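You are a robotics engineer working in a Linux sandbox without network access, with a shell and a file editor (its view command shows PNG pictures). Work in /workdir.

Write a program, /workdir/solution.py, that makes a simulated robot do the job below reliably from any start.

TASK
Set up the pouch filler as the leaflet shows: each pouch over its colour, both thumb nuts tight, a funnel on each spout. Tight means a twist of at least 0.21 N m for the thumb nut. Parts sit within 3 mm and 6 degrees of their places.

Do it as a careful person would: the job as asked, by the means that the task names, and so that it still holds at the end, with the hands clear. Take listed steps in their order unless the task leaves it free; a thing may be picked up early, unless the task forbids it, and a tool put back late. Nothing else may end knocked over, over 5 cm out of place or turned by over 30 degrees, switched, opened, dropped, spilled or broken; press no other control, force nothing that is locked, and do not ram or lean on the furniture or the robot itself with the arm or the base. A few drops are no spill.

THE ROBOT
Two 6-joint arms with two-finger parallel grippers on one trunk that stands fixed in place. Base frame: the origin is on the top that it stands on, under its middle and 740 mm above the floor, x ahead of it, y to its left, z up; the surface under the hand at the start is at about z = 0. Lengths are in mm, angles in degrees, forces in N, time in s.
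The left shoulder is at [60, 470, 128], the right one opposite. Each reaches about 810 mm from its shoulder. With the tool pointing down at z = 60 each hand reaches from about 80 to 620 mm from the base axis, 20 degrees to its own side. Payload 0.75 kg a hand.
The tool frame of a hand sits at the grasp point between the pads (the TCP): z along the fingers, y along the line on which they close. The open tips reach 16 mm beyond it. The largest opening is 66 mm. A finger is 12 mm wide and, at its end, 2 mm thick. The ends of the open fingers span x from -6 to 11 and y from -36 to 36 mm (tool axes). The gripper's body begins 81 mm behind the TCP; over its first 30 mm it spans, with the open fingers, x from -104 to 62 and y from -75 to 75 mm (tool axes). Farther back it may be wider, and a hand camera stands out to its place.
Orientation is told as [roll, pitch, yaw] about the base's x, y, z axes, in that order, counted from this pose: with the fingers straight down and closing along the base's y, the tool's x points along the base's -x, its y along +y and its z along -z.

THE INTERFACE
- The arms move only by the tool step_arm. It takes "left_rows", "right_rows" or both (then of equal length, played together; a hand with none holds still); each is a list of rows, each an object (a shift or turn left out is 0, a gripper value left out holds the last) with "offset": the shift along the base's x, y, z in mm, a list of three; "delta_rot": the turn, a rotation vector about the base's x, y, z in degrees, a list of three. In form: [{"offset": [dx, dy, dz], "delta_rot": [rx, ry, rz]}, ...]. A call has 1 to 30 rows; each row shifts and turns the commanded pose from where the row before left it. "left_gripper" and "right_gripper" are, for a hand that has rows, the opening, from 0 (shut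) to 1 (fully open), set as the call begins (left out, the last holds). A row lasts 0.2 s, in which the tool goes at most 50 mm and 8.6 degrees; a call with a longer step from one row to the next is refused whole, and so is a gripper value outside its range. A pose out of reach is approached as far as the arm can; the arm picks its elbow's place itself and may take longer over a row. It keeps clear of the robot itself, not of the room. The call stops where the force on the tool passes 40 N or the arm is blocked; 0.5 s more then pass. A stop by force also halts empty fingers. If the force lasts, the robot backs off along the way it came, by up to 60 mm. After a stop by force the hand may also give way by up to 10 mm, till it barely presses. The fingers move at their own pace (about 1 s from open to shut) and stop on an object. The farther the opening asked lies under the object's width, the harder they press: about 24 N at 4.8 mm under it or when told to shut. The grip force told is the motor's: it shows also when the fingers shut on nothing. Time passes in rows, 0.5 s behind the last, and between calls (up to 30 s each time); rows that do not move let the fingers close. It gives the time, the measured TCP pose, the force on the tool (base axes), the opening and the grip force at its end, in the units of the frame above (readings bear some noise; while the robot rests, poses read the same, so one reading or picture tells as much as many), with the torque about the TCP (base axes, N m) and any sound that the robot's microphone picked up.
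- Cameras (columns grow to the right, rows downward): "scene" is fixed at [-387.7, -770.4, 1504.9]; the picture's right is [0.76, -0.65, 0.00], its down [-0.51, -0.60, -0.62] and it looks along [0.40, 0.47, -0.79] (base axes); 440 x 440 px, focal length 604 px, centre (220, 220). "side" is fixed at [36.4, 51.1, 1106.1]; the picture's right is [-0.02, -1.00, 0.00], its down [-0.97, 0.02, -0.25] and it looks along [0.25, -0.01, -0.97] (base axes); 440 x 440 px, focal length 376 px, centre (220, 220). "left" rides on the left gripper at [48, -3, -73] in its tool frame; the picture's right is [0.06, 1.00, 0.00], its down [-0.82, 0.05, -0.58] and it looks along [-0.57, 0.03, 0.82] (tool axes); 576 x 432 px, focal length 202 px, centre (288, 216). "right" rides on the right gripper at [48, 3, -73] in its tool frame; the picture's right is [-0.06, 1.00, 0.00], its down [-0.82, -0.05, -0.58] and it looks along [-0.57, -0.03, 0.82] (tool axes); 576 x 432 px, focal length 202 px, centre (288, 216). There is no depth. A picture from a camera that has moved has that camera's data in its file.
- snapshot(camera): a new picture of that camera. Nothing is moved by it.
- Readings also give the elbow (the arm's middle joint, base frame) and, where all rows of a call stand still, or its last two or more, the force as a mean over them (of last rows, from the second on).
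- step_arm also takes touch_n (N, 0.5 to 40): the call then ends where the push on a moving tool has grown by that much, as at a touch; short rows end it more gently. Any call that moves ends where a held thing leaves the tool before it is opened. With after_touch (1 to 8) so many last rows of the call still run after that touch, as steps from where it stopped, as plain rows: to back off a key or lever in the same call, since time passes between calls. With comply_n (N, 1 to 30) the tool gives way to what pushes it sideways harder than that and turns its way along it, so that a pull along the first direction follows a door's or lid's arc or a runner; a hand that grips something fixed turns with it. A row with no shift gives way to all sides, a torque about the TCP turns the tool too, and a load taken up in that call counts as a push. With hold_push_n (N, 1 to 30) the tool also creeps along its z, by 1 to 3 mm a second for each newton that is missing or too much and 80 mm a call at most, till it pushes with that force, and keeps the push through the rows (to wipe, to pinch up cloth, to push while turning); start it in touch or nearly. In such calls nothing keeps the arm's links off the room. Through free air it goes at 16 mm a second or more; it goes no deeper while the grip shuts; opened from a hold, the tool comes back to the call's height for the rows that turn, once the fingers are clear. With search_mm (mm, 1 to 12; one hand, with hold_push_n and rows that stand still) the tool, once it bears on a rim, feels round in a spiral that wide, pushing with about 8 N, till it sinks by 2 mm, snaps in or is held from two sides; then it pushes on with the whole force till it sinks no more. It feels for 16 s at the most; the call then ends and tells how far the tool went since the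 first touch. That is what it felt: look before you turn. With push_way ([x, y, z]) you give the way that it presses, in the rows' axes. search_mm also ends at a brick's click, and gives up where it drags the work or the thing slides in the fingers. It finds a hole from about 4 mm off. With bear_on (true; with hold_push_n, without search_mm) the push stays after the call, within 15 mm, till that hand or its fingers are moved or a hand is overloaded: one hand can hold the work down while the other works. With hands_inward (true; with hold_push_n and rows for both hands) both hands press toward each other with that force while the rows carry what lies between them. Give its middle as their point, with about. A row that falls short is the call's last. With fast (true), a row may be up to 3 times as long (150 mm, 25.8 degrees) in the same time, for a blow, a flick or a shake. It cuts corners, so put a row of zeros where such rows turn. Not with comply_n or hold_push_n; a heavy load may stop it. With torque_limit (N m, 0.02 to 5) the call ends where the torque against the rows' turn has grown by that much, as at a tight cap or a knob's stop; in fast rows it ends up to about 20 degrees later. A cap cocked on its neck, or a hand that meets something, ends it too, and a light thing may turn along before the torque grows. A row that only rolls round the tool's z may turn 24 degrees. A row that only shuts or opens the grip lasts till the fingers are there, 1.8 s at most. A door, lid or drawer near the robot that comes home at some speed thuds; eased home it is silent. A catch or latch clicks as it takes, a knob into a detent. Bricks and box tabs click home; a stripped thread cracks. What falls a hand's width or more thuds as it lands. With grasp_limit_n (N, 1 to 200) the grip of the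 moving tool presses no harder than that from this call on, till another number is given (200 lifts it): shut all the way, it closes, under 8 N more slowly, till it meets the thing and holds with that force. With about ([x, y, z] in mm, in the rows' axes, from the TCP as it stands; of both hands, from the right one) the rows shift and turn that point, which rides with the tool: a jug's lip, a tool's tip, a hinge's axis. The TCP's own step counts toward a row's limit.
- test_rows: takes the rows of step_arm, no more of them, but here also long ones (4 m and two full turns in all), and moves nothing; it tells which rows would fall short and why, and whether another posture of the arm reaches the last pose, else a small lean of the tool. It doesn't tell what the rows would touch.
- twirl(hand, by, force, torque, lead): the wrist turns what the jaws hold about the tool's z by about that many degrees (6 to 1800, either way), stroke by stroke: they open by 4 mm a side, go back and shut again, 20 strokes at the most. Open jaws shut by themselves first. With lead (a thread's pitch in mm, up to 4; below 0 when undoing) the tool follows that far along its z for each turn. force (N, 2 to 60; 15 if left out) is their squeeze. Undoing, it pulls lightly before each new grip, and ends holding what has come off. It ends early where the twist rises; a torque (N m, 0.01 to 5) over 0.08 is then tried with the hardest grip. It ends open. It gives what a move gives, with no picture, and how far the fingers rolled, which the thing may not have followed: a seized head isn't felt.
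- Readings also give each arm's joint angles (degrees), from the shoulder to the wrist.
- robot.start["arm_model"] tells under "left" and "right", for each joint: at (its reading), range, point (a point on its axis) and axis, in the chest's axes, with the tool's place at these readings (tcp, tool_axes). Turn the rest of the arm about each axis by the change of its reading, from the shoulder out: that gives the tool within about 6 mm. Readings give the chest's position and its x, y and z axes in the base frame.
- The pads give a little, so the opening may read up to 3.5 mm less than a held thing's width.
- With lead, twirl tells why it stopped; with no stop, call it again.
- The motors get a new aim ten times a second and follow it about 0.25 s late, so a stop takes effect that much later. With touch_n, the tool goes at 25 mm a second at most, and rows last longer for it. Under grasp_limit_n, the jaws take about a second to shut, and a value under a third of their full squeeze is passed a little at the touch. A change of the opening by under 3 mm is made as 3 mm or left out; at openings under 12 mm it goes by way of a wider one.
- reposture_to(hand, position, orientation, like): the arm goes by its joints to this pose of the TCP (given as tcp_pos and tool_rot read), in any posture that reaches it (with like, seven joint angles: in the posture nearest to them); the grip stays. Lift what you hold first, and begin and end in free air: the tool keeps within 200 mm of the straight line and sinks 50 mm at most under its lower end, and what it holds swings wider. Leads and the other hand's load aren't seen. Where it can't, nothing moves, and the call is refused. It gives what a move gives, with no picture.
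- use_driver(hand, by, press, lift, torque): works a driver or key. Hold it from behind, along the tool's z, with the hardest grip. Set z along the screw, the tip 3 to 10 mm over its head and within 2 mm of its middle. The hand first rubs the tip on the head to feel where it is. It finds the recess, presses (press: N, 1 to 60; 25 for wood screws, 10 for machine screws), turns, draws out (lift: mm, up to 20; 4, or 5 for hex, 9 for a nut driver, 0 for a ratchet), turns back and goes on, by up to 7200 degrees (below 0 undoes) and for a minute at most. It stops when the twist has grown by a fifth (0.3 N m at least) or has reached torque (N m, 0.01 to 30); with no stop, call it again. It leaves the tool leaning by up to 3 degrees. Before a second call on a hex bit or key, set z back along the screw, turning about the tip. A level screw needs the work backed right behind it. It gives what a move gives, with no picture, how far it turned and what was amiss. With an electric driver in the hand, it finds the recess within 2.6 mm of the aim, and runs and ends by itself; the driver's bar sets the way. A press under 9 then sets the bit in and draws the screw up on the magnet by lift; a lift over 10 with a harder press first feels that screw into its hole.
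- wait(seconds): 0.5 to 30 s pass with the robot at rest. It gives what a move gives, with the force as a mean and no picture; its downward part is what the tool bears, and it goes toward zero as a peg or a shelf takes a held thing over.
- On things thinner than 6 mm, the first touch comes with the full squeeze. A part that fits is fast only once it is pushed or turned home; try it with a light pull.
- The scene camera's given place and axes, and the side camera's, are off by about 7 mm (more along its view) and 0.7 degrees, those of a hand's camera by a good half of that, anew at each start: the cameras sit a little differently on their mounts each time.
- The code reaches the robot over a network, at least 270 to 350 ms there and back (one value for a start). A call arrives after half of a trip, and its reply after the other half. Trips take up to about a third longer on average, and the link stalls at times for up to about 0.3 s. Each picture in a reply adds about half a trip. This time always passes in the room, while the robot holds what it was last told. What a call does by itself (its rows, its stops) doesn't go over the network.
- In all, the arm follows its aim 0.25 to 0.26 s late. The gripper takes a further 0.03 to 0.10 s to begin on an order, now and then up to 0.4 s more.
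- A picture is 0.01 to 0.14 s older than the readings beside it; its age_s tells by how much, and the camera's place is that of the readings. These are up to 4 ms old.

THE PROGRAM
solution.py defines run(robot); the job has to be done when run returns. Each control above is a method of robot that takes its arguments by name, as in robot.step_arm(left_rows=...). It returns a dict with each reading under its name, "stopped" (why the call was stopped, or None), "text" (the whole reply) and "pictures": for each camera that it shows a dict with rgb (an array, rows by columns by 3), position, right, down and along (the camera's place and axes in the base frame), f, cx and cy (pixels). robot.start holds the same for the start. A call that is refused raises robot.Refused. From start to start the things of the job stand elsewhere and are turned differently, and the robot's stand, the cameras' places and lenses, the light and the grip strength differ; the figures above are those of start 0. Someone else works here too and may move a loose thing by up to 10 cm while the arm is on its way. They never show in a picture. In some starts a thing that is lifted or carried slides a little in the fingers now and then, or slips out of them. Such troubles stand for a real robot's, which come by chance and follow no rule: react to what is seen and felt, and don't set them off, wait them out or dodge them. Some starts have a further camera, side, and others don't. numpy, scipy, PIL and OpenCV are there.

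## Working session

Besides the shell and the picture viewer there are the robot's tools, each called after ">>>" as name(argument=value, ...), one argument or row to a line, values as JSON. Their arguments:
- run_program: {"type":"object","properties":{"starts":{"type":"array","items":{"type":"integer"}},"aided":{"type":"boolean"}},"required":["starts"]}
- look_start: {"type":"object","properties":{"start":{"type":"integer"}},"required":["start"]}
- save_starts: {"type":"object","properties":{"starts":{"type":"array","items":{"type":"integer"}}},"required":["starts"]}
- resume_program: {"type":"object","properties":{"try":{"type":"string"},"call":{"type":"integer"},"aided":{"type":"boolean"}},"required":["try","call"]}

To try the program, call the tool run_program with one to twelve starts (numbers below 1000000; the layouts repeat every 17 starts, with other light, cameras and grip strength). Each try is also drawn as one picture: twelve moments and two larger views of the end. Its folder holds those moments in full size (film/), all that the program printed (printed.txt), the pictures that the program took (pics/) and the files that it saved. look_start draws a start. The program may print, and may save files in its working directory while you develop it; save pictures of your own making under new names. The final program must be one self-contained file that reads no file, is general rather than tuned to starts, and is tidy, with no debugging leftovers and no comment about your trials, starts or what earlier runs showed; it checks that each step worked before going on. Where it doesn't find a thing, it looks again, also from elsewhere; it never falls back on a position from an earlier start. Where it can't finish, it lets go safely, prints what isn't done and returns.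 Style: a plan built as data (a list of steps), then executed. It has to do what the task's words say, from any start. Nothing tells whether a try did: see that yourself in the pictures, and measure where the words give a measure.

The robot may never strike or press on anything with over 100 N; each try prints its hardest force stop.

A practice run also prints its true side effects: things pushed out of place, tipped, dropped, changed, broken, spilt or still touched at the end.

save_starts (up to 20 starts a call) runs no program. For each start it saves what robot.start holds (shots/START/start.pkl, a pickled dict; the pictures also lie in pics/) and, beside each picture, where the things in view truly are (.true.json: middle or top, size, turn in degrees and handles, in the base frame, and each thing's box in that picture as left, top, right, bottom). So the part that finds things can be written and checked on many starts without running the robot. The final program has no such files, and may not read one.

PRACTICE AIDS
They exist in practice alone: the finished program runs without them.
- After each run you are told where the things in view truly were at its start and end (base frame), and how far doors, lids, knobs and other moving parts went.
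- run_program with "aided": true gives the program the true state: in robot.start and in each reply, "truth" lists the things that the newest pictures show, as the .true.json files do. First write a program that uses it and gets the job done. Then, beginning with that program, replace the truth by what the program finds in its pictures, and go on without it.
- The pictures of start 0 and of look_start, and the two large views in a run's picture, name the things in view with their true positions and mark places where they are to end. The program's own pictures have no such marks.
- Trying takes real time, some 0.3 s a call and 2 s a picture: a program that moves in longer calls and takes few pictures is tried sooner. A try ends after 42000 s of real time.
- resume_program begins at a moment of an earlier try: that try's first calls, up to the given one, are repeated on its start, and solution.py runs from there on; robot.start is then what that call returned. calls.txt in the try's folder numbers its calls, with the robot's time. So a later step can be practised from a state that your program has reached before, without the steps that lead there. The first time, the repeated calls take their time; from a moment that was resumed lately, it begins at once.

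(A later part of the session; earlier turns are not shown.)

```bash
cd /workdir/dev; cat src/c_vision.py src/d_finding.py
```

```text
# ------------------------------------------------------------------------- pictures

def soft(values):
    return 1 / (1 + np.exp(-np.clip(values, -20, 20)))


def log_colours(rgb):
    """Brightness, and hue along magenta-green and along red-blue."""
    image = cv2.GaussianBlur(rgb.astype(np.float32), (0, 0), 0.7)
    red, green, blue = np.moveaxis(np.log(image + 8), -1, 0)
    return image.mean(2), red + blue - 2 * green, red - blue


def table_tone(pictures):
    """The table's brightness and hues to one camera: the commonest bright, greenish colour."""
    pixels = np.concatenate([np.stack(log_colours(p["rgb"]), -1)[:170:3, ::3].reshape(-1, 3)
                             for p in pictures])
    pixels = pixels[(pixels[:, 0] > 60) & (abs(pixels[:, 2]) < 0.6)]
    near = pixels[:, 1] < np.percentile(pixels[:, 1], 50)
    for _ in range(4):
        tone = np.median(pixels[near], 0)
        near = (abs(pixels[:, 1] - tone[1]) < 0.05) & (abs(pixels[:, 2] - tone[2]) < 0.15)
    return tone


def sample(image, pixels):
    maps = pixels.astype(np.float32)
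    return cv2.remap(image, maps[..., 0], maps[..., 1], cv2.INTER_LINEAR,
                     borderMode=cv2.BORDER_REPLICATE)


class View:
    """A hand camera's picture, sorted into colours, and where the camera was."""

    SPREAD = np.array([0.4, 0.4, 0.4, 0.08, 0.08, 0.08])

    def __init__(self, arm, picture, opening):
        self.arm, self.spread, self.error = arm, self.SPREAD, np.zeros(6)
        self.joints = arm.solve(read_camera(picture) @ inv(arm.given_mount))
        self.focal, self.centre = picture["f"], np.array([picture["cx"], picture["cy"]]) - 0.5
        self.size = np.array(picture["rgb"].shape[1::-1])
        self.fingers = [Thing("finger", FINGERS[sign], shift(y=sign * opening / 2), arm)
                        for sign in FINGERS]
        grey, magenta, red = log_colours(picture["rgb"])
        magenta, red = magenta - arm.tone[1], red - arm.tone[2]
        table = soft((0.09 - abs(magenta)) / 0.02) * soft((0.25 - abs(red)) / 0.04)
        lit = (table > 0.8) & (grey > 40)
        light = grey / (np.percentile(grey[lit], 60) if lit.sum() > 3000 else arm.tone[0])
        dark = soft((0.34 - light) / 0.025)
        colours = {"table": table * (1 - dark),
                   "pale": soft((magenta - 0.08) / 0.018) * soft((0.33 - abs(red)) / 0.04) * (1 - dark),
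                   "dark": dark * soft((0.5 - abs(red)) / 0.06) * soft((magenta + 0.3) / 0.06),
                   "blue": soft((-red - 0.6) / 0.08), "kale": soft((-magenta - 0.24) / 0.05),
                   "carrot": soft((red - 0.62) / 0.07) * soft((magenta + 0.15) / 0.05) * (1 - dark)}
        colours["white"] = colours["pale"] * soft((light - 0.87) / 0.03)
        self.colours = {name: (255 * share).astype(np.uint8) for name, share in colours.items()}
        self.image = np.dstack([picture["rgb"], np.clip(magenta, -0.5, 0.5) * grey]).astype(np.float32)
        self.locate()

    def locate(self):
        self.frames = self.arm.true_frames(self.joints)
        self.tool = nudged(self.frames[-1], self.error)
        self.camera = self.tool @ self.arm.mount

    def pose_of(self, thing):
        if thing.bearer:
            return self.tool @ np.diag([1, thing.squash, 1, 1]) @ thing.pose
        return thing.pose

    def project(self, points):
        local = (points - self.camera[:3, 3]) @ self.camera[:3, :3]
        depth = local[..., 2]
        return local[..., :2] / np.maximum(depth, 1)[..., None] * self.focal + self.centre, depth

    def open_area(self):
        """A mask of the picture's part that the gripper does not cover."""
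        mask = np.full(self.size[::-1], 255, np.uint8)
        for finger in self.fingers:
            for piece in finger.shape.pieces:
                pixels = self.project(carry(self.pose_of(finger), piece))[0]
                cv2.fillConvexPoly(mask, cv2.convexHull(pixels.astype(np.int32)), 0)
        mask[-25:] = 0
        return cv2.erode(mask, np.ones((9, 9)))

    def share(self, colour, pixels):
        return sample(self.colours[colour], pixels) / 255

    def outline(self, thing, others):
        """The thing's edge samples that stand out in this picture, and their outward normals."""
        pose, eye, shape = self.pose_of(thing), self.camera[:3, 3], thing.shape
        points, stretch = carry(pose, shape.samples[:, 0]), shape.samples[:, 1] @ pose[:3, :3].T
        faces = np.moveaxis(shape.samples[:, 2:] @ inv(pose[:3, :3]), 1, 0)
        facing = [((eye - points) * face).sum(1) > 0 for face in faces]
        pixels, depth = self.project(points)
        shown = (facing[0] != facing[1]) & (depth > 15)
        shown &= (pixels > 4).all(1) & (pixels < self.size - (5, 25)).all(1)
        index = np.flatnonzero(shown)
        for other in [thing] + [t for t in self.fingers + others if t is not thing]:
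            if len(index) and other.bearer in (None, self.arm):
                back = inv(self.pose_of(other))
                local_eye, local = carry(back, eye[None])[0], carry(back, points[index])
                miss = norm(np.cross(unit(local - local_eye), other.shape.middle - local_eye), axis=1)
                if other is thing:
                    hidden = shape.hides(local_eye, local, -0.05, shape.colours[index])
                    index = index[~hidden | shape.in_hole[index]]
                elif miss.min() < other.shape.radius + 2:
                    index = index[~other.shape.hides(local_eye, local, 1.5, shape.colours[index])]
        points, pixels = points[index], pixels[index]
        along = (self.project(points + stretch[index] / 100)[0] - pixels) * 100
        normals = unit(along[:, ::-1] * (-1, 1))
        outward = faces[0][index] + faces[1][index]
        normals *= np.sign(((self.project(points + outward / 100)[0] - pixels) * normals).sum(1))[:, None]
        return points, pixels, normals, np.minimum(norm(along, axis=1) / 5, 1), shape.colours[index]

    def match(self, thing, others, reach):
        """Looks for the thing's outline within reach pixels of where it is expected."""
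        points, pixels, normals, weights, colours = self.outline(thing, others)
        if not len(points):
            return None
        steps = np.arange(-np.ceil(reach) - 4.5, np.ceil(reach) + 2.6, 0.5)
        lines = pixels[:, None] + steps[:, None] * normals[:, None]
        own = np.zeros(lines.shape[:2])
        for colour in set(colours):
            own[colours == colour] = self.share(colour, lines[colours == colour])
        values = sample(self.image, lines)
        slope = np.pad(norm(values[:, 2:] - values[:, :-2], axis=2), ((0, 0), (1, 1)))
        inside = np.maximum.reduce([own[:, :-14], own[:, 4:-10], own[:, 6:-8]])
        border = np.pad(inside * (1 - own[:, 14:]), ((0, 0), (9, 5)))
        best = np.argmax(slope * border * np.exp(-0.5 * (steps / reach)**2), 1).clip(5, len(steps) - 6)
        rows, around = np.arange(len(best)), np.arange(-3, 4)
        peak = slope[rows[:, None], best[:, None] + around]
        peak = np.maximum(peak - peak.max(1, keepdims=True) / 2, 1e-9)
        offsets = steps[best] + (peak @ around) / peak.sum(1) / 2
        found = (border[rows, best] > 0.4) & (slope[rows, best] > 5)
        return Match(points, pixels + normals * offsets[:, None], normals, weights, found, offsets)


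Match = namedtuple("Match", "points pixels normals weights found offsets")


# ---------------------------------------------------------- fitting poses to pictures

def twists(axes, origin):
    """How points move, as (shift at the base origin, turn), under shifts along and turns about axes."""
    turns = np.radians(axes.T)
    return np.block([[axes, np.cross(origin, turns).T], [np.zeros((3, 3)), turns.T]])


def camera_twists(view):
    """The camera's motion under each of its arm's errors."""
    axes = np.radians([f[:3, axis] * sign for f, axis, sign
                       in zip(view.frames, (Z, Y, Y, X, Y, X), view.arm.signs)])
    joints = np.c_[np.cross([f[:3, 3] for f in view.frames[:6]], axes), axes].T
    return np.c_[joints, np.eye(6, 3), twists(view.tool[:3, :3], view.camera[:3, 3])]


def adjust(views, scene, spreads, reaches, fixed=(), arms=(), steady=False, offset=0.0):
    """Moves things, views and arm errors till the outlines lie on the pictures' edges.

    spreads tells how far each free thing may be off, along and about its pivot's axes, and
    the search begins offset spreads away. The fixed things only serve to locate the
    cameras, which steady keeps where they are.
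    """
    spreads = {**spreads, **{view: view.spread for view in views if not steady},
               **{arm: arm.SPREAD for arm in arms}}
    ends = np.cumsum([len(spread) for spread in spreads.values()])
    where = {owner: np.arange(end - len(spreads[owner]), end) for owner, end in zip(spreads, ends)}
    stiffness = np.concatenate(list(spreads.values())).astype(float)**-2
    guesses = {thing: (thing.pivot, thing.pose) for thing in spreads if isinstance(thing, Thing)}

    def place_things():
        for free, (pivot, guess) in guesses.items():
            free.pose = pivot @ nudged(np.eye(4), free.error) @ inv(pivot) @ guess

    for thing in guesses:
        thing.error = offset * spreads[thing]
    place_things()
    for reach in reaches:
        matches = []
        for view in views:
            for thing in [*guesses, *fixed, *(view.fingers if view.arm in arms else ())]:
                match = view.match(thing, scene, reach) if thing.bearer in (None, view.arm) else None
                if match and match.found.any():
                    match = Match(*[column[match.found] for column in match])
                    matches.append((view, thing, carry(inv(view.pose_of(thing)), match.points), match))
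        for scale in (reach / 2, reach / 4, reach / 6):
            normal = np.diag(stiffness)
            slope = stiffness * np.concatenate([owner.error for owner in spreads])
            for view, thing, local, match in matches:
                pose = view.pose_of(thing)
                points = carry(pose, local)
                pixels, depth = view.project(points)
                misses = ((pixels - match.pixels) * match.normals).sum(1)
                pull = np.c_[match.normals * view.focal, -((pixels - view.centre) * match.normals).sum(1)]
                pull = pull @ view.camera[:3, :3].T / depth[:, None]
                parts = {}
                if thing in where:
                    pivot = (view.tool if thing.bearer else np.eye(4)) @ guesses[thing][0]
                    parts[thing] = twists(pivot[:3, :3], pivot[:3, 3] + pivot[:3, :3] @ thing.error[:3])
                if view.arm in where:
                    parts[view.arm] = -camera_twists(view) * (np.arange(15) >= 9 * bool(thing.bearer))
                if view in where and not thing.bearer:
                    parts[view] = -twists(np.eye(3), view.tool[:3, 3])
                if parts:
                    index = np.concatenate([where[owner] for owner in parts])
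                    rows = np.c_[pull, np.cross(points, pull)] @ np.hstack(list(parts.values()))
                    noise = max(scale, 0.4)
                    weighted = rows.T * match.weights / (noise**2 + misses**2)
                    normal[np.ix_(index, index)] += weighted @ rows
                    slope[index] += weighted @ misses
            step = np.linalg.solve(normal, -slope)
            for owner in spreads:
                owner.error = owner.error + step[where[owner]]
            place_things()
            for view in () if steady else views:
                view.locate()


def support(views, scene, thing):
    """The share of the thing's visible outline that the pictures bear out, and that outline's size."""
    met = seen = 0.0
    for view in views:
        match = view.match(thing, scene, 2.5)
        if match:
            near = np.maximum(view.focal / view.project(match.points)[1], 1.3)
            met += match.weights[match.found & (abs(match.offsets) < near)].sum()
            seen += match.weights.sum()
    return met / (seen + 1), seen


def refit(views, scene, thing, spread, good=0.7, tries=16):
    """Fits one thing from ever other first guesses till its support is good; gives the best support."""
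    guess, random, results = thing.pose, np.random.default_rng(0), []
    for attempt in range(tries):
        thing.pose = guess
        adjust(views, scene, {thing: spread}, (12, 7, 4, 2.5), steady=True,
               offset=random.uniform(-2, 2, 6) * (attempt > 0))
        share, size = support(views, scene, thing)
        results.append((share - 0.01 * norm(thing.error / spread), size, thing.pose))
        if share > good or size < 5 and not attempt:
            break
    share, size, thing.pose = max(results, key=lambda result: result[0])
    return share, size


# ------------------------------------------------------------------- finding things

CELL = 4.0
GRID = np.stack(np.meshgrid(np.arange(-40, 860, CELL), np.arange(-660, 780, CELL), indexing="ij"), -1)
LEVELS = np.array([8.0, 17, 30, 42, 54, 74, 94])
UPRIGHT = np.array([20, 20, 2, 0.02, 0.02, 15])
TUMBLED = np.array([20, 20, 4, 10, 10, 15])


def spread_of(thing):
    return UPRIGHT if tilt_of(thing.pose) < 3 else TUMBLED


def top_view(view, image, z):
    """The image laid onto the grid at height z, and how sharp it is there."""
    corner = np.array([[CELL, 0, GRID[0, 0, 0]], [0, CELL, GRID[0, 0, 1]], [0, 0, z], [0, 0, 1]])
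    lens = np.array([[view.focal, 0, view.centre[0]], [0, view.focal, view.centre[1]], [0, 0, 1]])
    warp = (lens @ inv(view.camera)[:3] @ corner)[:, [1, 0, 2]]
    laid = cv2.warpPerspective(image, warp, GRID.shape[1::-1], flags=cv2.INTER_LINEAR | cv2.WARP_INVERSE_MAP)
    rows, columns = np.ogrid[:GRID.shape[0], :GRID.shape[1]]
    depth = (warp[2, 0] * columns + warp[2, 1] * rows + warp[2, 2]).astype(np.float32)
    return laid.astype(np.float32) / 255, (depth > 20) * (200 / np.maximum(depth, 200))**2


def evidence(views, colour, levels):
    """For each level and cell: 1 where all pictures show the colour, -1 where they see through it."""
    votes, weights = np.zeros((2, len(levels)) + GRID.shape[:2], np.float32)
    for view in views:
        image = np.dstack([view.colours[colour], view.colours["table"], view.open_area()])
        for k, z in enumerate(levels):
            laid, sharpness = top_view(view, image, z)
            weight = sharpness * laid[..., 2]
            votes[k] += weight * (laid[..., 0] - 2 * laid[..., 1])
            weights[k] += weight
    return np.clip(votes / (weights + 0.02), -1, 1)


def stencil(shape, pose, levels):
    """Weights that reward the shape's cross-sections and penalise a fringe around them."""
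    half = int(norm(carry(pose, shape.corners)[:, :2], axis=1).max() / CELL) + 4
    steps = CELL * np.arange(-half, half + 1)
    points = np.stack(np.meshgrid(steps, steps, levels, indexing="ij"), -1)
    outside = np.moveaxis(shape.distance(carry(inv(pose), points)), -1, 0)
    inside = outside < 0
    covered = np.minimum.accumulate(outside[::-1])[::-1]
    fringe = (covered > 1) & (covered < 11) & (inside.sum((1, 2)) > 0)[:, None, None]
    return (inside / inside.sum() - 0.6 * fringe / fringe.sum()).astype(np.float32)


def guesses(views, shape, allowed, most, least=0.4):
    """The likeliest resting poses of a shape whose middle is in an allowed cell."""
    levels = LEVELS[LEVELS < shape.pieces[0][:, 2].max()]
    layers = evidence(views, shape.colour, levels)
    results = []
    for rest in shape.rests:
        rest = shift(*-carry(rest, shape.middle[None])[0, :2]) @ rest
        period = shape.period or (1 if tilt_of(rest) < 1 else 360)
        poses = spin(Z, np.arange(0, period, min(20, 800 / shape.radius))) @ rest
        scores = np.array([sum(cv2.filter2D(layer, -1, weights, borderType=cv2.BORDER_CONSTANT)
                               for layer, weights in zip(layers, stencil(shape, pose, levels))
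                               if weights.any()) for pose in poses])
        best = np.where(allowed, scores.max(0), -1)
        for _ in range(most):
            cell = np.unravel_index(best.argmax(), best.shape)
            if best[cell] > least:
                results.append((best[cell], shift(*GRID[cell]) @ poses[scores[:, cell[0], cell[1]].argmax()]))
            best[norm(GRID - GRID[cell], axis=-1) < 0.5 * shape.radius] = -1
    return [pose for _, pose in sorted(results, key=lambda result: -result[0])]


def overlap(thing, other):
    """Whether the thing's core lies inside the other thing."""
    core = carry(thing.pose, (thing.shape.corners + thing.shape.middle) / 2)
    inside = other.shape.distance(carry(inv(other.pose), core)) < 0
    return inside.mean() > 0.2


def find(views, scene, name, shape, count, allowed):
    """Up to count things of this shape that the pictures bear out and the scene still lacks."""
    scored = []
    taken = footprint([t for t in scene if t.shape.colour == shape.colour and not t.bearer], 0)
    for pose in guesses(views, shape, allowed & ~taken, count + 3):
        thing = Thing(name, shape, pose)
        adjust(views, scene, {thing: spread_of(thing)}, (8, 5, 3, 2), steady=True)
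        share, size = support(views, scene, thing)
        if share > 0.45 and size > 5:
            scored.append((share, thing))
    found = []
    for _, thing in sorted(scored, key=lambda item: -item[0]):
        if len(found) < count and not any(overlap(thing, other) for other in found):
            found.append(thing)
    return found


def footprint(things, margin):
    """The cells that lie under these things or within margin of them."""
    mask = np.zeros(GRID.shape[:2], np.uint8)
    for thing in things:
        cells = (carry(thing.pose, thing.shape.corners)[:, 1::-1] - GRID[0, 0, ::-1]) / CELL
        cv2.fillConvexPoly(mask, cv2.convexHull(cells.round().astype(np.int32)), 1)
    return distances(mask) <= margin


def distances(mask):
    """For each cell, how far it is to the nearest cell of the mask."""
    return cv2.distanceTransform((mask == 0).astype(np.uint8), cv2.DIST_L2, 5).clip(0, 999) * CELL


class Room:
    """The walls behind and beside the table, the leaflets before them, and unknown clutter."""

    TRUNK, CLUTTER_HIGH, LEAFLET_HIGH, LEAFLET_DEEP = 45, 112, 265, 193

    def __init__(self, views):
        _, labels, sizes, _ = cv2.connectedComponentsWithStats(self.note_bare(views).astype(np.uint8))
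        table = labels == 1 + sizes[1:, cv2.CC_STAT_AREA].argmax()
        self.back = GRID[table.sum(1) > 12, 0, 0].max()
        self.side = GRID[0, table.sum(0) > 25, 1].max()
        self.clutter = np.full(GRID.shape[:2], 999.0)
        self.leaflets = list(self.find_leaflets(table))

    def note_bare(self, views):
        """Notes where most pictures show the bare table; gives the cells where any does."""
        best, votes, weights = np.zeros((3,) + GRID.shape[:2], np.float32)
        for view in views:
            laid, sharpness = top_view(view, np.dstack([view.colours["table"], view.open_area()]), 0)
            weight = sharpness * laid[..., 1]
            best = np.maximum(best, laid[..., 0] * (weight > 0.08))
            votes += weight * laid[..., 0]
            weights += weight
        self.bare = votes > 0.45 * weights + 0.01
        return best > 0.7

    def find_leaflets(self, table):
        """A leaflet leans back from where the table ends well short of the wall."""
        ys, ends = GRID[0, :, 1], np.where(table, GRID[..., 0], 0).max(0)
        short = (ends < self.back - 90) & (ends > self.back - 300)
        for columns in np.split(np.arange(len(ys)), np.flatnonzero(np.diff(short)) + 1):
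            if short[columns[0]] and len(columns) > 20:
                slope, foot = siegelslopes(ends[columns], ys[columns])
                corners = [(foot + slope * y + x, y, z) for y in ys[columns[[0, -1]]] + (-8, 8) for x, z
                           in ((0, 0), (self.LEAFLET_DEEP, 0), (self.LEAFLET_DEEP, self.LEAFLET_HIGH))]
                yield Thing("leaflet", Shape(("pale", np.array(corners))), np.eye(4))

    def within(self, margin):
        return (GRID[..., 0] < self.back - margin) & (GRID[..., 1] < self.side - margin)

    def note_clutter(self, scene):
        self.bare |= footprint(scene, 28)
        rest = cv2.morphologyEx((~self.bare & self.within(25)).astype(np.uint8), cv2.MORPH_OPEN,
                                np.ones((6, 6)))
        self.clutter = distances(rest)
```

```bash
cd /workdir/dev; cat src/e_planning.py src/f_motion.py
```

```text
# ------------------------------------------------------------- grasps and free ways

Part = namedtuple("Part", "shape count turns grasps spares width opening squeeze entry")
Move = namedtuple("Move", "cost arm thing pick place target")


def pinches(z, headings, leans, off_centre=0.0):
    """Tool poses, in a part's frame, that put the pads on its axis at height z."""
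    return np.array([shift(z=z) @ spin(Z, heading) @ spin(Y, lean) @ FINGERS_DOWN
                     @ shift(off_centre) @ shift(*-PAD) for heading in headings for lean in leans])


def turns(step):
    return spin(Z, np.arange(0, 360, step))


NONE = np.zeros((0, 4, 4))
SPOUT_PINCHES = pinches(106, (80, 90, 100), range(-60, 1, 10)), pinches(106, (30, 60, 120, 150), range(-60, 61, 20))
PARTS = {
    "rack": Part(RACK, 1, turns(180), pinches(26, [90], range(-30, 31, 10)), NONE, 18.5, 38, 200, 50),
    "kale": Part(POUCHES["kale"], 2, turns(180), *SPOUT_PINCHES, 13, 38, 10, 75),
    "carrot": Part(POUCHES["carrot"], 2, turns(180), *SPOUT_PINCHES, 13, 38, 10, 75),
    "bridge": Part(BRIDGE, 1, turns(180), pinches(8, [0], range(-35, 36, 5)), NONE, 44, 58, 200, 45),
    "nut": Part(NUT, 2, turns(45), pinches(9.5, [22.5], [0], PAD[0]),
                pinches(11, [22.5], range(-50, 51, 10)), 28, 46, 200, 40),
    "funnel": Part(FUNNEL, 4, turns(15), pinches(47, [0], range(-100, 101, 10)), NONE, 52.6, 66, 200, 65)}
HOVER = 55

ARM_BALLS = {1: np.array([(0, 0, z, 45) for z in (150, 225, 300)]),
             2: np.array([(x, 0, 0, 42) for x in range(0, 301, 60)])}
BODY_BALLS = [(48, 0, -88, 22), (-82, 0, -112, 31), (-45, 0, -118, 26), (0, 0, -135, 40), (0, 0, -170, 36),
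              *[(0, y, -98, 25) for y in (-52, -26, 0, 26, 52)]]
FINGER_BALLS = np.concatenate([
    np.array(tip) + np.outer([0, 0.1, 0.22, 0.4, 0.65, 1], np.subtract(root, tip)) for tip, root in (
        ((9, 1, 16.7, 0), (9, 36, -37, 2)), ((9, 1, 16.7, 0), (21, 8, -46, 2)),
        ((-1.3, 1, 16, 0), (-26, 8, -57, 2)), ((-1.3, 2, 16, 0), (-21, 29, -57, 2)),
        ((4, 3, 10, 2), (-2, 19, -62, 24)))])


def hand_balls(opening, held=None):
    """Balls (x, y, z, radius) in the tool frame that cover the hand and what it holds."""
    finger = FINGER_BALLS + (0, opening / 2, 0, 0)
    balls = [BODY_BALLS, finger, finger * (1, -1, 1, 1)]
    if held:
        skin = carry(held.pose, held.shape.skin)
        balls.append(np.c_[skin, np.full(len(skin), 2)])
    return np.concatenate(balls)


def gaps_to(things, room, points, radii):
    """The least distance of each set of balls to the table, the room and each of the things."""
    x, y, z = np.moveaxis(points, -1, 0)
    cells = ((points[..., :2] - GRID[0, 0]) / CELL).round().astype(int).clip(0, np.array(GRID.shape[:2]) - 1)
    clutter = np.maximum(room.clutter[cells[..., 0], cells[..., 1]], z - room.CLUTTER_HIGH)
    walls = np.minimum.reduce([room.back - x, room.side - y, np.hypot(x, y) - room.TRUNK, clutter])
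    gaps = [(z - radii).min(-1), (walls - radii).min(-1)]
    for thing in things:
        corners = carry(thing.pose, thing.shape.corners)
        outside = np.maximum(corners.min(0) - points, points - corners.max(0)).max(-1) - radii
        near = outside < 40
        outside[near] = (thing.shape.distance(carry(inv(thing.pose), points[near]))
                         - np.broadcast_to(radii, near.shape)[near])
        gaps.append(outside.min(-1))
    return np.stack(gaps, -1)


def crowding(gaps, wanted):
    return (np.maximum(1 - gaps / wanted, 0)**2).sum(-1)


def leeway(joints):
    """How far the joints are from their limits and the wrist from the waist's axis; below 0 is too near."""
    lean, bend = np.radians(joints[..., 1:2]), np.radians(joints[..., 2:3])
    wrist = UPPER_ARM * np.sin(lean) + ELBOW_OFFSET * np.cos(lean) + FOREARM * np.sin(lean + bend)
    limits = np.minimum(joints - JOINT_LOW, JOINT_HIGH - joints)
    return np.nan_to_num(np.concatenate([limits, (wrist - 100) / 5], -1), nan=-1)


class Planner:
    """Finds grasps and ways among the given things."""

    def __init__(self, room, things):
        self.room, self.things = room, [thing for thing in things if not thing.bearer]

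    def without(self, thing):
        return Planner(self.room, [other for other in self.things if other is not thing])

    def gaps(self, arm, joints, hand):
        frames, balls = arm.true_frames(joints), {**ARM_BALLS, 6: hand}
        points = np.concatenate([carry(frames[link], balls[link][:, :3]) for link in balls], -2)
        radii = np.concatenate([balls[link][:, 3] for link in balls])
        gaps = gaps_to(self.things, self.room, points, radii)
        other_arm = (points[..., 1] * arm.side - radii).min(-1) + 290
        return np.concatenate([gaps, other_arm[..., None]], -1)

    def efforts(self, arm, tools, opening, height):
        """What it costs to come down from this height to each tool pose; infinite where it can't."""
        joints = np.stack([arm.joints_for(shift(z=z) @ tools) for z in np.linspace(0, height, 4)], -2)
        spare = leeway(joints).min(-2)
        fit = (spare.min(-1) > 0) & (abs(tools[..., 2, 1]) < 0.2) & (tools[..., 2, 2] < 0.1)
        gaps = self.gaps(arm, joints[fit], hand_balls(opening)).min(-2)
        cost = (4 * crowding(gaps[:, 1:], 30) + crowding(spare[fit], 15) + 2 * (1 + tools[fit][:, 2, 2])
                + np.maximum(tools[fit][:, 2, 0], 0))
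        costs = np.full(fit.shape, np.inf)
        costs[fit] = np.where(gaps.min(-1) > 1.2, cost, np.inf)
        return costs

    def options(self, arm, part, pose, grasps, height):
        """For each grasp, the cost and the tool pose of its best turn about the part's axis."""
        tools = pose @ part.turns[:, None] @ grasps
        costs = self.efforts(arm, tools, part.opening, height)
        return costs.min(0), tools[costs.argmin(0), np.arange(len(grasps))]

    def move(self, arms, thing, target, final=True):
        """The easiest way to take the thing to the target with one grasp, or None."""
        part, planner, moves = PARTS[thing.name], self.without(thing), []
        grasps = part.grasps if final else np.concatenate([part.grasps, part.spares])
        for arm in arms:
            taking, picks = planner.options(arm, part, thing.pose, grasps, HOVER)
            able = np.isfinite(taking)
            if able.any():
                putting, places = planner.options(arm, part, target, grasps[able], part.entry if final else 40)
                costs = taking[able] + putting
                best = costs.argmin()
                moves.append(Move(costs[best], arm, thing, picks[able][best], places[best], target))
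        return cheapest(moves)

    def can_take(self, arms, thing):
        return self.move(arms, thing, thing.pose, final=False) is not None

    def free_spots(self, thing, later):
        """Poses on the bare table where the thing could wait, the nearest and roomiest first."""
        others = self.without(thing).things + later.things
        spots = GRID[::8, ::8][(self.room.bare & self.room.within(60) & (GRID[..., 0] > 70))[::8, ::8]]
        spots = spots[(abs(spots[:, 1]) < 380) & (spots[:, 0] < 520)]
        shape = thing.shape
        level = thing.pose.copy() if tilt_of(thing.pose) > 60 else spin(Z, heading_of(thing.pose))
        level[:2, 3] = 0
        rests = [spin(Z, turn) @ rest for rest in (level, np.eye(4))[:1 + (tilt_of(level) > 1)]
                 for turn in range(0, 360 if tilt_of(rest) > 1 else max(shape.period, 1), 45)]
        poses = np.array([shift(*spot) @ rest for spot in spots for rest in rests])
        gaps = gaps_to(others, self.room, carry(poses, shape.skin), 0)[:, 1:]
        costs = 3 * crowding(gaps, 40) + norm(poses[:, :2, 3] - thing.pose[:2, 3], axis=1) / 300
        clear = gaps.min(1) > 18
        return poses[clear][costs[clear].argsort()]

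    def relay(self, arms, thing, target, later):
        """A move to a spot from which the thing can be taken to the target among the later things."""
        moves = []
        for spot in self.free_spots(thing, later)[:400] if self.can_take(arms, thing) else ():
            onward = later.move(arms, Thing(thing.name, thing.shape, spot), target)
            first = onward and self.move(arms, thing, spot, final=False)
            if first:
                moves.append(first._replace(cost=first.cost + onward.cost))
                if len(moves) == 12 or moves[-1].cost < 1:
                    break
        return cheapest(moves)

    def route(self, arm, start, end, hand):
        """Joint waypoints from start to end that keep clear of everything, or None.

        They are the cheapest path through random postures, whose links are checked as needed.
        """
        least = np.minimum(self.gaps(arm, np.array([start, end]), hand).min(0) - 3, 12)
        random = np.random.default_rng(len(self.things))
        steps = random.normal(size=(700, 6)) * (80, 80, 0, 15, 15, 15) * random.random((700, 1))
        steps[:, 2] = random.random(700) * 220
        steps[:12] = np.outer(np.repeat(np.arange(1, 7), 2), (0, 0, 30, 0, 0, 0))
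        anchors = arm.true_tool(np.array([start, end] * 350))
        nodes = arm.joints_for(np.array([nudged(anchor, step) for anchor, step in zip(anchors, steps)]))
        nodes = np.r_[[start, end], nodes[leeway(nodes).min(1) > 0]]
        gaps = self.gaps(arm, nodes, hand)
        nodes, crowded = [values[(gaps > least).all(1)][:120] for values in (nodes, crowding(gaps, 40))]
        lengths = norm((nodes[:, None] - nodes) * (1, 1, 1, 0.3, 0.5, 0.2), axis=-1)
        costs = 10 + lengths * (1 + 20 * (crowded[:, None] + crowded))
        checked = np.eye(len(nodes), dtype=bool)
        while True:
            totals, after = dijkstra(costs, indices=1, return_predecessors=True, directed=False)
            if not np.isfinite(totals[0]):
                return None
            path = [0]
            while path[-1] != 1:
                path.append(after[path[-1]])
            links = [link for link in zip(path, path[1:]) if not checked[link]]
            if not links:
                return list(nodes[path[1:]])
            for i, j in links:
                gaps = self.gaps(arm, np.linspace(nodes[i], nodes[j], 4 + int(lengths[i, j] / 2)), hand)
                cost = 10 + lengths[i, j] * (1 + 40 * crowding(gaps, 40).mean())
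                costs[i, j] = costs[j, i] = cost if (gaps > least).all() else np.inf
                checked[i, j] = checked[j, i] = True


def cheapest(moves):
    return min((move for move in moves if move and np.isfinite(move.cost)), key=lambda move: move.cost,
               default=None)


# --------------------------------------------------------------------------- moving

class Trouble(Exception):
    """A step did not go as planned and has to be taken up afresh."""


class Arm(Chain):
    """Moves one arm.

    aim is the pose that it was last told, in terms of its readings; the soft joints rest
    SAG away from it, give or take half their PLAY. slip is what the newest picture showed
    the tool to be off from where the readings put it.
    """

    SAG = np.array([0, -0.8, -0.55, 0, 0, 0])
    PLAY = np.array([0.3, 1.2, 0.4, 0.25, 0.3, 0.25])

    def __init__(self, robot, hand):
        self.robot, self.hand = robot, hand
        self.aim = read_tool(robot.start, hand)
        super().__init__(1 if hand == "left" else -1,
                         inv(self.aim) @ read_camera(robot.start["pictures"][hand]))
        self.heading, self.slip = np.zeros(6), np.zeros(6)
        self.tone = self.held = self.hold = None
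        self.note(robot.start)

    def note(self, reading):
        self.reading, self.opening = reading, reading[self.hand + "_gripper_width"]
        self.joints = self.solve(read_tool(reading, self.hand))

    @property
    def tool(self):
        return nudged(self.true_tool(self.joints), self.slip)

    def joints_at(self, goal):
        joints = self.joints_for(nudged(goal, -self.slip))
        if np.isnan(joints).any():
            raise Trouble("a pose is out of reach")
        return joints

    def play(self, poses, opening=None, **options):
        """Plays the poses as rows."""
        if opening is not None:
            options[self.hand + "_gripper"] = float(np.clip(opening / 66, 0, 1))
        for first in range(0, len(poses), 30):
            part = [self.aim, *poses[first:first + 30]]
            steps = [gap(a, b).tolist() for a, b in zip(part, part[1:])]
            rows = [{"offset": step[:3], "delta_rot": step[3:]} for step in steps]
            self.note(self.robot.step_arm(**{self.hand + "_rows": rows}, **options))
            self.aim = part[-1]
            why = self.reading["stopped"]
            if why:
                self.forget_aim()
                raise Trouble(why)

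    def steer(self, waypoints, pace, rest=1, **options):
        """Moves the aim through joint waypoints at up to pace mm a row, easing in and out."""
        path = np.array([self.solve(self.aim), *waypoints])
        if np.isnan(path).any():
            raise Trouble("a pose is out of reach")
        fine = np.concatenate([np.linspace(a, b, 25) for a, b in zip(path, path[1:])])
        tools = self.frames(fine)[-1]
        turned = Rotation.from_matrix(tools[1:, :3, :3] @ tools[:-1, :3, :3].transpose(0, 2, 1)).magnitude()
        rows = np.maximum(norm(np.diff(tools[:, :3, 3], axis=0), axis=1) / pace, np.degrees(turned) / 7)
        done = np.r_[0, np.cumsum(rows + 1e-9)]
        count = int(done[-1]) + 1
        marks = np.cumsum([0.4] + [1] * count + [0.4]) if count > 1 else np.ones(1)
        joints = np.array([np.interp(marks / marks[-1] * done[-1], done, q) for q in fine.T]).T
        last = path[-1] - path[-2]
        self.heading = np.where(abs(last) > 0.02, np.sign(last), self.heading)
        poses = list(self.frames(joints)[-1])
        self.play(poses + poses[-1:] * rest, **options)

    def go(self, joints, pace=40.0, **options):
        """A free move to these joint readings."""
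        self.steer([joints + self.SAG + self.PLAY / 2 * np.sign(joints - self.joints)], pace, **options)

    def reach(self, goal, pace=10.0, **options):
        """A short move to a true tool pose that makes up for the joints' lag and play."""
        change = self.joints_at(goal) - self.joints
        change[abs(change) < 0.1 * self.PLAY] = 0
        change += self.PLAY / 2 * (np.sign(change) - self.heading) * (change != 0)
        self.steer([self.solve(self.aim) + change], pace, **options)

    def settle(self, goal, within=0.8, tries=4):
        """Reaches for the goal till the tool is close enough sideways; tells how far it is off."""
        for _ in range(tries):
            self.reach(goal)
            miss = gap(goal, self.tool)
            if norm(miss * (1, 1, 0.5, 1, 1, 1)) < within:
                break
        return miss

    def relax(self):
        """Sets the aim where the arm presses on nothing."""
        self.steer([self.joints + self.SAG], 10)
        self.heading = np.zeros(6)

    def withdraw(self, height):
        """Draws the tool straight up, as far as the arm reaches."""
        start = self.tool
        for z in (8, 22, height):
            if leeway(self.joints_for(shift(z=z) @ start)).min() > -8 and not np.isnan(self.joints_for(shift(z=z) @ start)).any():
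                self.reach(shift(z=z) @ start)

    def grip(self, opening, **options):
        self.play([self.aim] * 3, opening, **options)

    def forget_aim(self):
        """Sets the aim anew after a stop or a control that moves it by itself."""
        self.aim = self.frames(self.joints + self.SAG)[-1]
        turn = Rotation.from_matrix((self.aim @ inv(FINGERS_DOWN))[:3, :3]).as_euler("xyz", degrees=True)
        self.note(self.robot.reposture_to(hand=self.hand, position=self.aim[:3, 3].tolist(),
                                          orientation=turn.tolist(), like=self.reading[self.hand + "_joint angles"]))
        self.heading = np.zeros(6)

    def picture(self):
        return self.robot.snapshot(camera=self.hand)["pictures"][self.hand]


def hand_pose(x, y, z, yaw=0.0, tilt=0.0, bearing=0.0):
    """Fingers down, turned by yaw, then tilted so that they point toward the bearing."""
    return shift(x, y, z) @ spin(Z, bearing) @ spin(Y, -tilt) @ spin(Z, yaw - bearing) @ FINGERS_DOWN


PARK = (330, 400, 300, 0, 0, 0)
SURVEY = [(330, 300, 300, -20, 0, 0), (330, 140, 260, 0, 0, 0), (410, 200, 300, 0, 25, 0),
          (400, 380, 300, 60, 15, 40), (360, 370, 320, 95, 0, 0), (330, 200, 230, 60, 20, 10),
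          (190, 160, 300, 0, 0, 0), (340, 60, 240, -45, 35, -70), (260, 110, 280, -90, 0, 0),
          (220, 190, 280, -185, 0, 0), (400, 150, 260, -150, 15, -120), (390, 330, 300, -90, 0, 0)]


def station(arm, numbers):
    """The joint readings for a pose that is given for the left arm, mirrored for the right."""
    return arm.solve(hand_pose(*np.multiply(numbers, (1, arm.side, 1, arm.side, 1, arm.side))))
```

```bash
cd /workdir/dev; cat src/g_bench.py src/h_skills.py src/i_run.py
```

```text
# ------------------------------------------------------- keeping track of the things

FLAT = np.array([20, 20, 0.05, 0.02, 0.02, 10])
IN_HAND = np.array([3, 0.7, 3, 1.5, 6, 8])
NEARBY = np.array([3, 3, 3, 3, 3, 4])
LOCAL = np.array([2, 2, 2, 0.3, 0.3, 0.3])
KINDS = {"stand": (STAND, 1), "holder": (HOLDER, 1),
         **{name: (part.shape, part.count) for name, part in PARTS.items()}}


class Bench:
    """Both arms, and where the things are. seated holds the poses of parts relative to the stand."""

    def __init__(self, robot):
        self.robot = robot
        self.arms = [Arm(robot, hand) for hand in ("left", "right")]
        self.scene, self.seated = [], {}
        self.room = self.stand = None
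        self.busy = None

    @property
    def planner(self):
        return Planner(self.room, self.scene)

    def loose(self, name):
        return [thing for thing in self.scene if thing.name == name and thing not in self.seated]

    def travel(self, arm, joints, opening=None):
        """Takes the arm to these joint readings, around what stands in the way."""
        if self.busy not in (None, arm):
            self.park()
        self.busy = arm
        way = [joints]
        if self.room:
            hand = hand_balls(max(arm.opening, opening or 0), arm.held)
            way = self.planner.route(arm, arm.joints, joints, hand)
            if way is None:
                raise Trouble("no free way was found for the %s arm" % arm.hand)
        for waypoint in way:
            if waypoint is way[-1] or abs(waypoint - arm.joints).max() > 1:
                arm.go(waypoint, 25 if arm.held else 40, opening=opening)

    def park(self):
        if self.busy:
            self.travel(self.busy, station(self.busy, PARK))
        self.busy = None

    def tour(self):
        """Pictures of the whole table from both hands."""
        views = []
        for arm in self.arms:
            pictures, arm.slip = [], np.zeros(6)
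            for numbers in SURVEY:
                self.travel(arm, station(arm, numbers), 66)
                pictures.append(arm.picture())
            if arm.tone is None:
                arm.tone = table_tone(pictures)
            views += [View(arm, picture, arm.opening) for picture in pictures]
        self.park()
        return views

    def first_survey(self):
        for arm in self.arms:
            arm.forget_aim()
            arm.go(station(arm, PARK), opening=66)
        return self.interpret(self.tour())

    def interpret(self, views):
        """Finds the arms' errors, the room and the things in the first pictures."""
        bridge = Thing("bridge", BRIDGE, guesses(views, BRIDGE, True, 1, -1)[0])
        self.scene = [bridge]
        adjust(views, self.scene, {bridge: FLAT}, (24, 20, 14, 10, 6, 4), arms=self.arms)
        self.room = Room(views)
        self.scene += self.room.leaflets
        for names, reaches in (("stand", "rack", "holder"), (5, 3, 2)), (PARTS, (3, 2, 2)):
            self.complete(views, names)
            spreads = {thing: FLAT if thing.shape.radius > 90 else spread_of(thing)
                       for thing in self.scene if thing.name in KINDS}
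            adjust(views, self.scene, spreads, reaches, arms=self.arms)
        self.room.note_clutter(self.scene)
        self.stand = next(iter(self.loose("stand")), None)
        return views

    def complete(self, views, names):
        """Looks for the things of these kinds that the scene lacks."""
        for name in names:
            shape, count = KINDS[name]
            lacking = count - sum(thing.name == name for thing in self.scene)
            if lacking:
                self.scene += find(views, self.scene, name, shape, lacking, self.room.within(15))

    def survey_again(self):
        """Looks the whole table over, to learn what has moved and to find what is lost."""
        views = self.tour()
        if self.stand and refit(views, self.scene, self.stand, FLAT)[0] < 0.5:
            self.scene.remove(self.stand)
            self.complete(views, ["stand"])
            self.stand = next(iter(self.loose("stand")), None)
        for thing, pose in self.seated.items():
            thing.pose = self.stand.pose @ pose if self.stand else thing.pose
        for thing in [thing for thing in self.scene if thing.name in KINDS]:
            share, size = refit(views, self.scene, thing, NEARBY * (spread_of(thing) > 1) + 0.02, tries=1)
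            trace_survey(thing, share, size)  #D
            if share < 0.4 and size > 10:
                self.forget(thing)
        self.complete(views, KINDS)
        self.stand = next(iter(self.loose("stand")), None)
        self.room.note_bare(views)
        self.room.note_clutter(self.scene)
        trace_scene(self)  #D

    def forget(self, thing):
        self.scene.remove(thing)
        self.seated.pop(thing, None)

    def look(self, arm, spreads):
        """Takes a picture, fits the hand, its load and the given things to it, and tells their supports."""
        view = View(arm, arm.picture(), arm.opening)
        view.spread, view.error = LOCAL, arm.slip
        view.locate()
        if arm.held:
            self.check_hold(view, arm.held)
        fixed = [thing for thing in self.scene
                 if thing.name in KINDS and thing not in spreads and not thing.bearer]
        adjust([view], self.scene, spreads, (6, 4, 2.5, 2), fixed)
        arm.joints, arm.slip = view.joints, view.error
        trace(self, view, *spreads, arm.held)  #D
        return view

    def check_hold(self, view, thing):
        """Follows a thing that has slid in the fingers."""
        thing.squash = min((view.arm.opening + 3.9) / 19.2, 1) if thing.name in POUCHES else 1
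        before, kept = thing.pose, support([view], self.scene, thing)[0]
        if kept < view.arm.hold - 0.15:
            share, size = refit([view], self.scene, thing, IN_HAND, min(view.arm.hold - 0.1, 0.75))
            if share < kept + 0.1 or size < 8:
                thing.pose = before
            view.arm.hold = min(view.arm.hold, max(share, kept, 0.7))
            print("   refit %.2f>%.2f" % (kept, share), thing.error.round(1) if thing.pose is not before else "kept")  #D


# --------------------------------------------------------------- picking and placing

def above(pose, height):
    return shift(z=height) @ pose


def alike(shape, pose):
    """The poses in which the shape looks, and works, as in this one."""
    return pose @ turns(shape.period if shape.period > 45 else 1)


def closest(poses, pose):
    return poses[(poses[:, :3, :3] * pose[:3, :3]).sum((1, 2)).argmax()]


def goal_for(move, target):
    """The tool pose next to the planned one that brings the held thing to the target."""
    return closest(alike(move.thing.shape, target) @ inv(move.thing.pose), move.place)


def pick(bench, move):
    """Goes to the move's thing, checks that it is still there, takes it and lifts it."""
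    arm, thing, part = move.arm, move.thing, PARTS[move.thing.name]
    grasp = inv(thing.pose) @ move.pick
    bench.travel(arm, arm.joints_at(above(move.pick, HOVER)), part.opening)
    for height in (HOVER, 25):
        arm.settle(above(thing.pose @ grasp, height), 2.5, 2)
        view = bench.look(arm, {thing: spread_of(thing) * (0.3, 0.3, 0.3, 0.5, 0.5, 0.3)})
        if support([view], bench.scene, thing)[0] < 0.4:
            raise Trouble("the %s is no longer where it was seen" % thing.name)
    arm.settle(above(thing.pose @ grasp, 12), 1.2, 3)
    arm.reach(above(thing.pose @ grasp, 5))
    miss = arm.settle(thing.pose @ grasp, 1, 3)
    if norm(miss[:3]) > 5:
        raise Trouble("the fingers did not get around the " + thing.name)
    arm.grip(0, grasp_limit_n=part.squeeze)
    arm.grip(0)
    print("  gripped", miss[:3].round(1), arm.opening, gap(thing.pose @ grasp, arm.tool)[:3].round(1), arm.reading[arm.hand + "_finger_force"])  #D
    if not -5 < arm.opening - part.width < 4:
        raise Trouble("the fingers missed the " + thing.name)
    start = arm.tool
    thing.pose, thing.bearer = inv(start) @ thing.pose, arm
    arm.held, arm.hold = thing, 2
    arm.reach(above(start, 15))
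    arm.reach(above(start, HOVER))
    bench.look(arm, {})


def let_go(arm):
    """Opens the hand without pressing on anything, and draws it straight up."""
    thing = arm.held
    arm.relax()
    thing.pose, thing.bearer, arm.held = arm.tool @ thing.pose, None, None
    arm.grip(min(PARTS[thing.name].width + 14, 66))
    arm.withdraw(HOVER)


def put_down(bench, move):
    """Sets the held thing on the table at the move's target."""
    arm, thing = move.arm, move.thing
    bench.travel(arm, arm.joints_at(above(goal_for(move, move.target), 40)))
    bench.look(arm, {})
    goal = goal_for(move, move.target)
    for height in (20, 8, 2, -1.5):
        arm.reach(above(goal, height))
    let_go(arm)
    thing.pose = closest(alike(thing.shape, move.target), thing.pose)
    view = bench.look(arm, {thing: spread_of(thing) * (0.3, 0.3, 0.3, 0.5, 0.5, 0.3)})
    if support([view], bench.scene, thing)[0] < 0.4:
        raise Trouble("the %s did not stay where it was set down" % thing.name)


def insert(arm, goal, depth):
    """Lowers the held part into its seat, whose mouth is depth above the goal."""
    def say(tag):  #D
        print("   ", tag, gap(goal, arm.tool).round(1), arm.reading[arm.hand + "_force"], gap(arm.frames(arm.joints + arm.SAG)[-1], arm.aim)[:3].round(1))  #D
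    arm.settle(above(goal, depth + 5), 0.6, 5)
    say("over")  #D
    for height in np.linspace(depth, -1.5, int(depth / 9) + 2):
        arm.reach(above(goal, height))
        if height < 0 or depth < 30: say("z%.0f" % height)  #D
        if gap(above(goal, height), arm.tool)[2] > 4:
            centre, angles = arm.aim, np.radians(np.arange(0, 721, 45))
            arm.play([shift(r * np.cos(a), r * np.sin(a)) @ centre
                      for a, r in zip(angles, np.linspace(2, 6, 17))] + [centre])
            say("felt")  #D


def tighten(arm):
    for _ in range(4):
        arm.note(arm.robot.twirl(hand=arm.hand, by=1800, force=15, torque=0.3, lead=1.25))
        text = arm.reading["text"]
        print("  twirl", arm.tool[:3, 3], {k: v for k, v in arm.reading.items() if not k.startswith(("left", "right", "chest", "text", "truth", "pictures"))})  #D
        if "twist" in text:
            break
    arm.forget_aim()


def seat(bench, move, step):
    """Sets the held part into its place on the stand, and checks that it sits there."""
    arm, thing, entry = move.arm, move.thing, PARTS[move.thing.name].entry
    base = step.base(bench)
    bench.travel(arm, arm.joints_at(above(goal_for(move, step.target(bench)), entry)))
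    for height in (entry, step.depth + 12):
        arm.settle(above(goal_for(move, step.target(bench)), height), 2, 2)
        bench.look(arm, {base: np.array([1.5, 1.5, 0.05, 0.02, 0.02, 0.5])})
    insert(arm, goal_for(move, step.target(bench)), step.depth)
    if thing.name == "nut":
        tighten(arm)
    let_go(arm)
    view = bench.look(arm, {thing: NEARBY})
    target = step.target(bench)
    thing.pose = closest(alike(thing.shape, thing.pose), target)
    print("  result", gap(target, thing.pose).round(1))  #D
    bench.seated[thing] = inv(bench.stand.pose) @ thing.pose
    step.thing = thing


# ------------------------------------------------------------------------- the plan

class Step:
    """Seats a part at a pose on the part of an earlier step, or on the stand.

    The seat's mouth is depth above that pose. thing is the part once it sits there.
    """

    def __init__(self, name, on, at, depth):
        self.name, self.on, self.at, self.depth = name, on, at, depth
        self.thing = None

    def done(self, bench):
        return self.thing in bench.seated

    def base(self, bench):
        return self.on.thing if self.on else bench.stand

    def target(self, bench):
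        if self.on and not self.on.done(bench):
            return self.on.target(bench) @ self.at
        return self.base(bench).pose @ self.at


def slot_colours(views, stand):
    """Reads the strips on the stand's side: which pouch belongs over each slot."""
    greenness = np.zeros(len(SLOTS_X))
    for view, side in itertools.product(views, (-1, 1)):
        points = carry(stand.pose, np.array([[(x + dx, 65.5 * side, 7) for dx in (-15, 0, 15)] for x in SLOTS_X]))
        pixels, depth = view.project(points)
        facing = side * (view.camera[:3, 3] - stand.pose[:3, 3]) @ stand.pose[:3, 1] > 100
        shown = facing & (depth > 20) & (pixels > 0).all(-1) & (pixels < view.size).all(-1)
        greenness += (shown * (view.share("kale", pixels) - view.share("carrot", pixels))).sum(1)
    print("greenness", greenness)  #D
    return ["kale" if rank < 2 else "carrot" for rank in np.argsort(np.argsort(-greenness))]


def make_plan(colours):
    """The leaflet's steps. The stand's x axis points to the robot's left."""
    rack = Step("rack", None, shift(z=8), 6)
    bridge = Step("bridge", None, shift(z=POST_SHOULDER), POST_TOP - POST_SHOULDER)
    pouches = [Step(colour, rack, shift(x, 0, 4) @ spin(Z, 90), 36) for colour in POUCHES
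               for x, marked in zip(SLOTS_X[::-1], colours[::-1]) if marked == colour]
    nuts = [Step("nut", None, shift(x, 0, POST_TOP - 2), 2) for x in (POST_X, -POST_X)]
    funnels = [Step("funnel", bridge, shift(x, 0, 0.5), BRIDGE_THICK) for x in SLOTS_X]
    return [rack, *pouches, bridge, *nuts, *funnels]


def best_move(bench, now, later, things, target):
    """The next move that gets one of the things to the target, and whether it ends there.

    now and later are the planners for the present scene and for the one in which the part is seated.
    """
    direct = cheapest(later.move(bench.arms, thing, target) for thing in things)
    if direct and direct.cost < 5:
        return direct, True
    relay = cheapest(now.relay(bench.arms, thing, target, later.without(thing)) for thing in things)
    if direct and not (relay and relay.cost < direct.cost - 1.5):
        return direct, True
    return relay, False


def early_move(bench, plan):
    """Thinks the plan through; gives a move for a part that the earlier ones would shut in."""
    later, spoken_for = bench.planner, []
    for step in plan:
        things = [thing for thing in bench.loose(step.name) if thing not in spoken_for]
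        if step.done(bench) or not things:
            continue
        target = step.target(bench)
        if step.name in ("bridge", "nut"):
            move, final = best_move(bench, bench.planner, later, things, target)
            if move and not final:
                return move
        else:
            move = cheapest(later.move(bench.arms, thing, target) for thing in things)
        thing = move.thing if move else things[0]
        spoken_for.append(thing)
        later = Planner(bench.room, later.without(thing).things + [Thing(thing.name, thing.shape, target)])
    return None


def advance(bench, plan, step):
    """Makes one move toward the step."""
    things = bench.loose(step.name)
    if not things:
        raise Trouble("no loose %s was found" % step.name)
    move, final = early_move(bench, plan) if step is plan[0] else None, False
    if not move:
        move, final = best_move(bench, bench.planner, bench.planner, things, step.target(bench))
    if not move:
        raise Trouble("no way to take the %s was found" % step.name)
    print("STEP" if final else "RELAY", move.thing.name, move.arm.hand, "%.1f" % move.cost, move.pick[:2, 3].round(), move.place[:2, 3].round(), "lean %.0f" % (180 - tilt_of(move.place)))  #D
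    pick(bench, move)
    if final:
        seat(bench, move, step)
    else:
        put_down(bench, move)


def recover(bench):
    """Frees the hands after trouble and looks the table over again."""
    for arm in bench.arms:
        thing = arm.held
        if thing and arm.opening < PARTS[thing.name].width - 6:
            bench.forget(thing)
            arm.held = None
        elif thing:
            raise SystemError("still held")
    arm = bench.busy
    if arm:
        arm.grip(min(arm.opening + 14, 66))
        arm.withdraw(HOVER)
    bench.survey_again()


def execute(bench, plan):
    for _ in range(40):
        step = next((step for step in plan if not step.done(bench)), None)
        checkpoint(bench, plan)  #D
        if step is None:
            return
        try:
            advance(bench, plan, step)
        except Trouble as trouble:
            print("Taking the %s up again: %s" % (step.name, trouble))
            recover(bench)


def run(robot):
    bench = Bench(robot)
    if RESUME: return execute(*restore(bench))  #D
    views = bench.first_survey()
    if bench.stand.pose[1, 0] < 0:
        bench.stand.pose = bench.stand.pose @ spin(Z, 180)
    trace_scene(bench)  #D
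    plan = make_plan(slot_colours(views, bench.stand))
    execute(bench, plan)
    bench.park()
```

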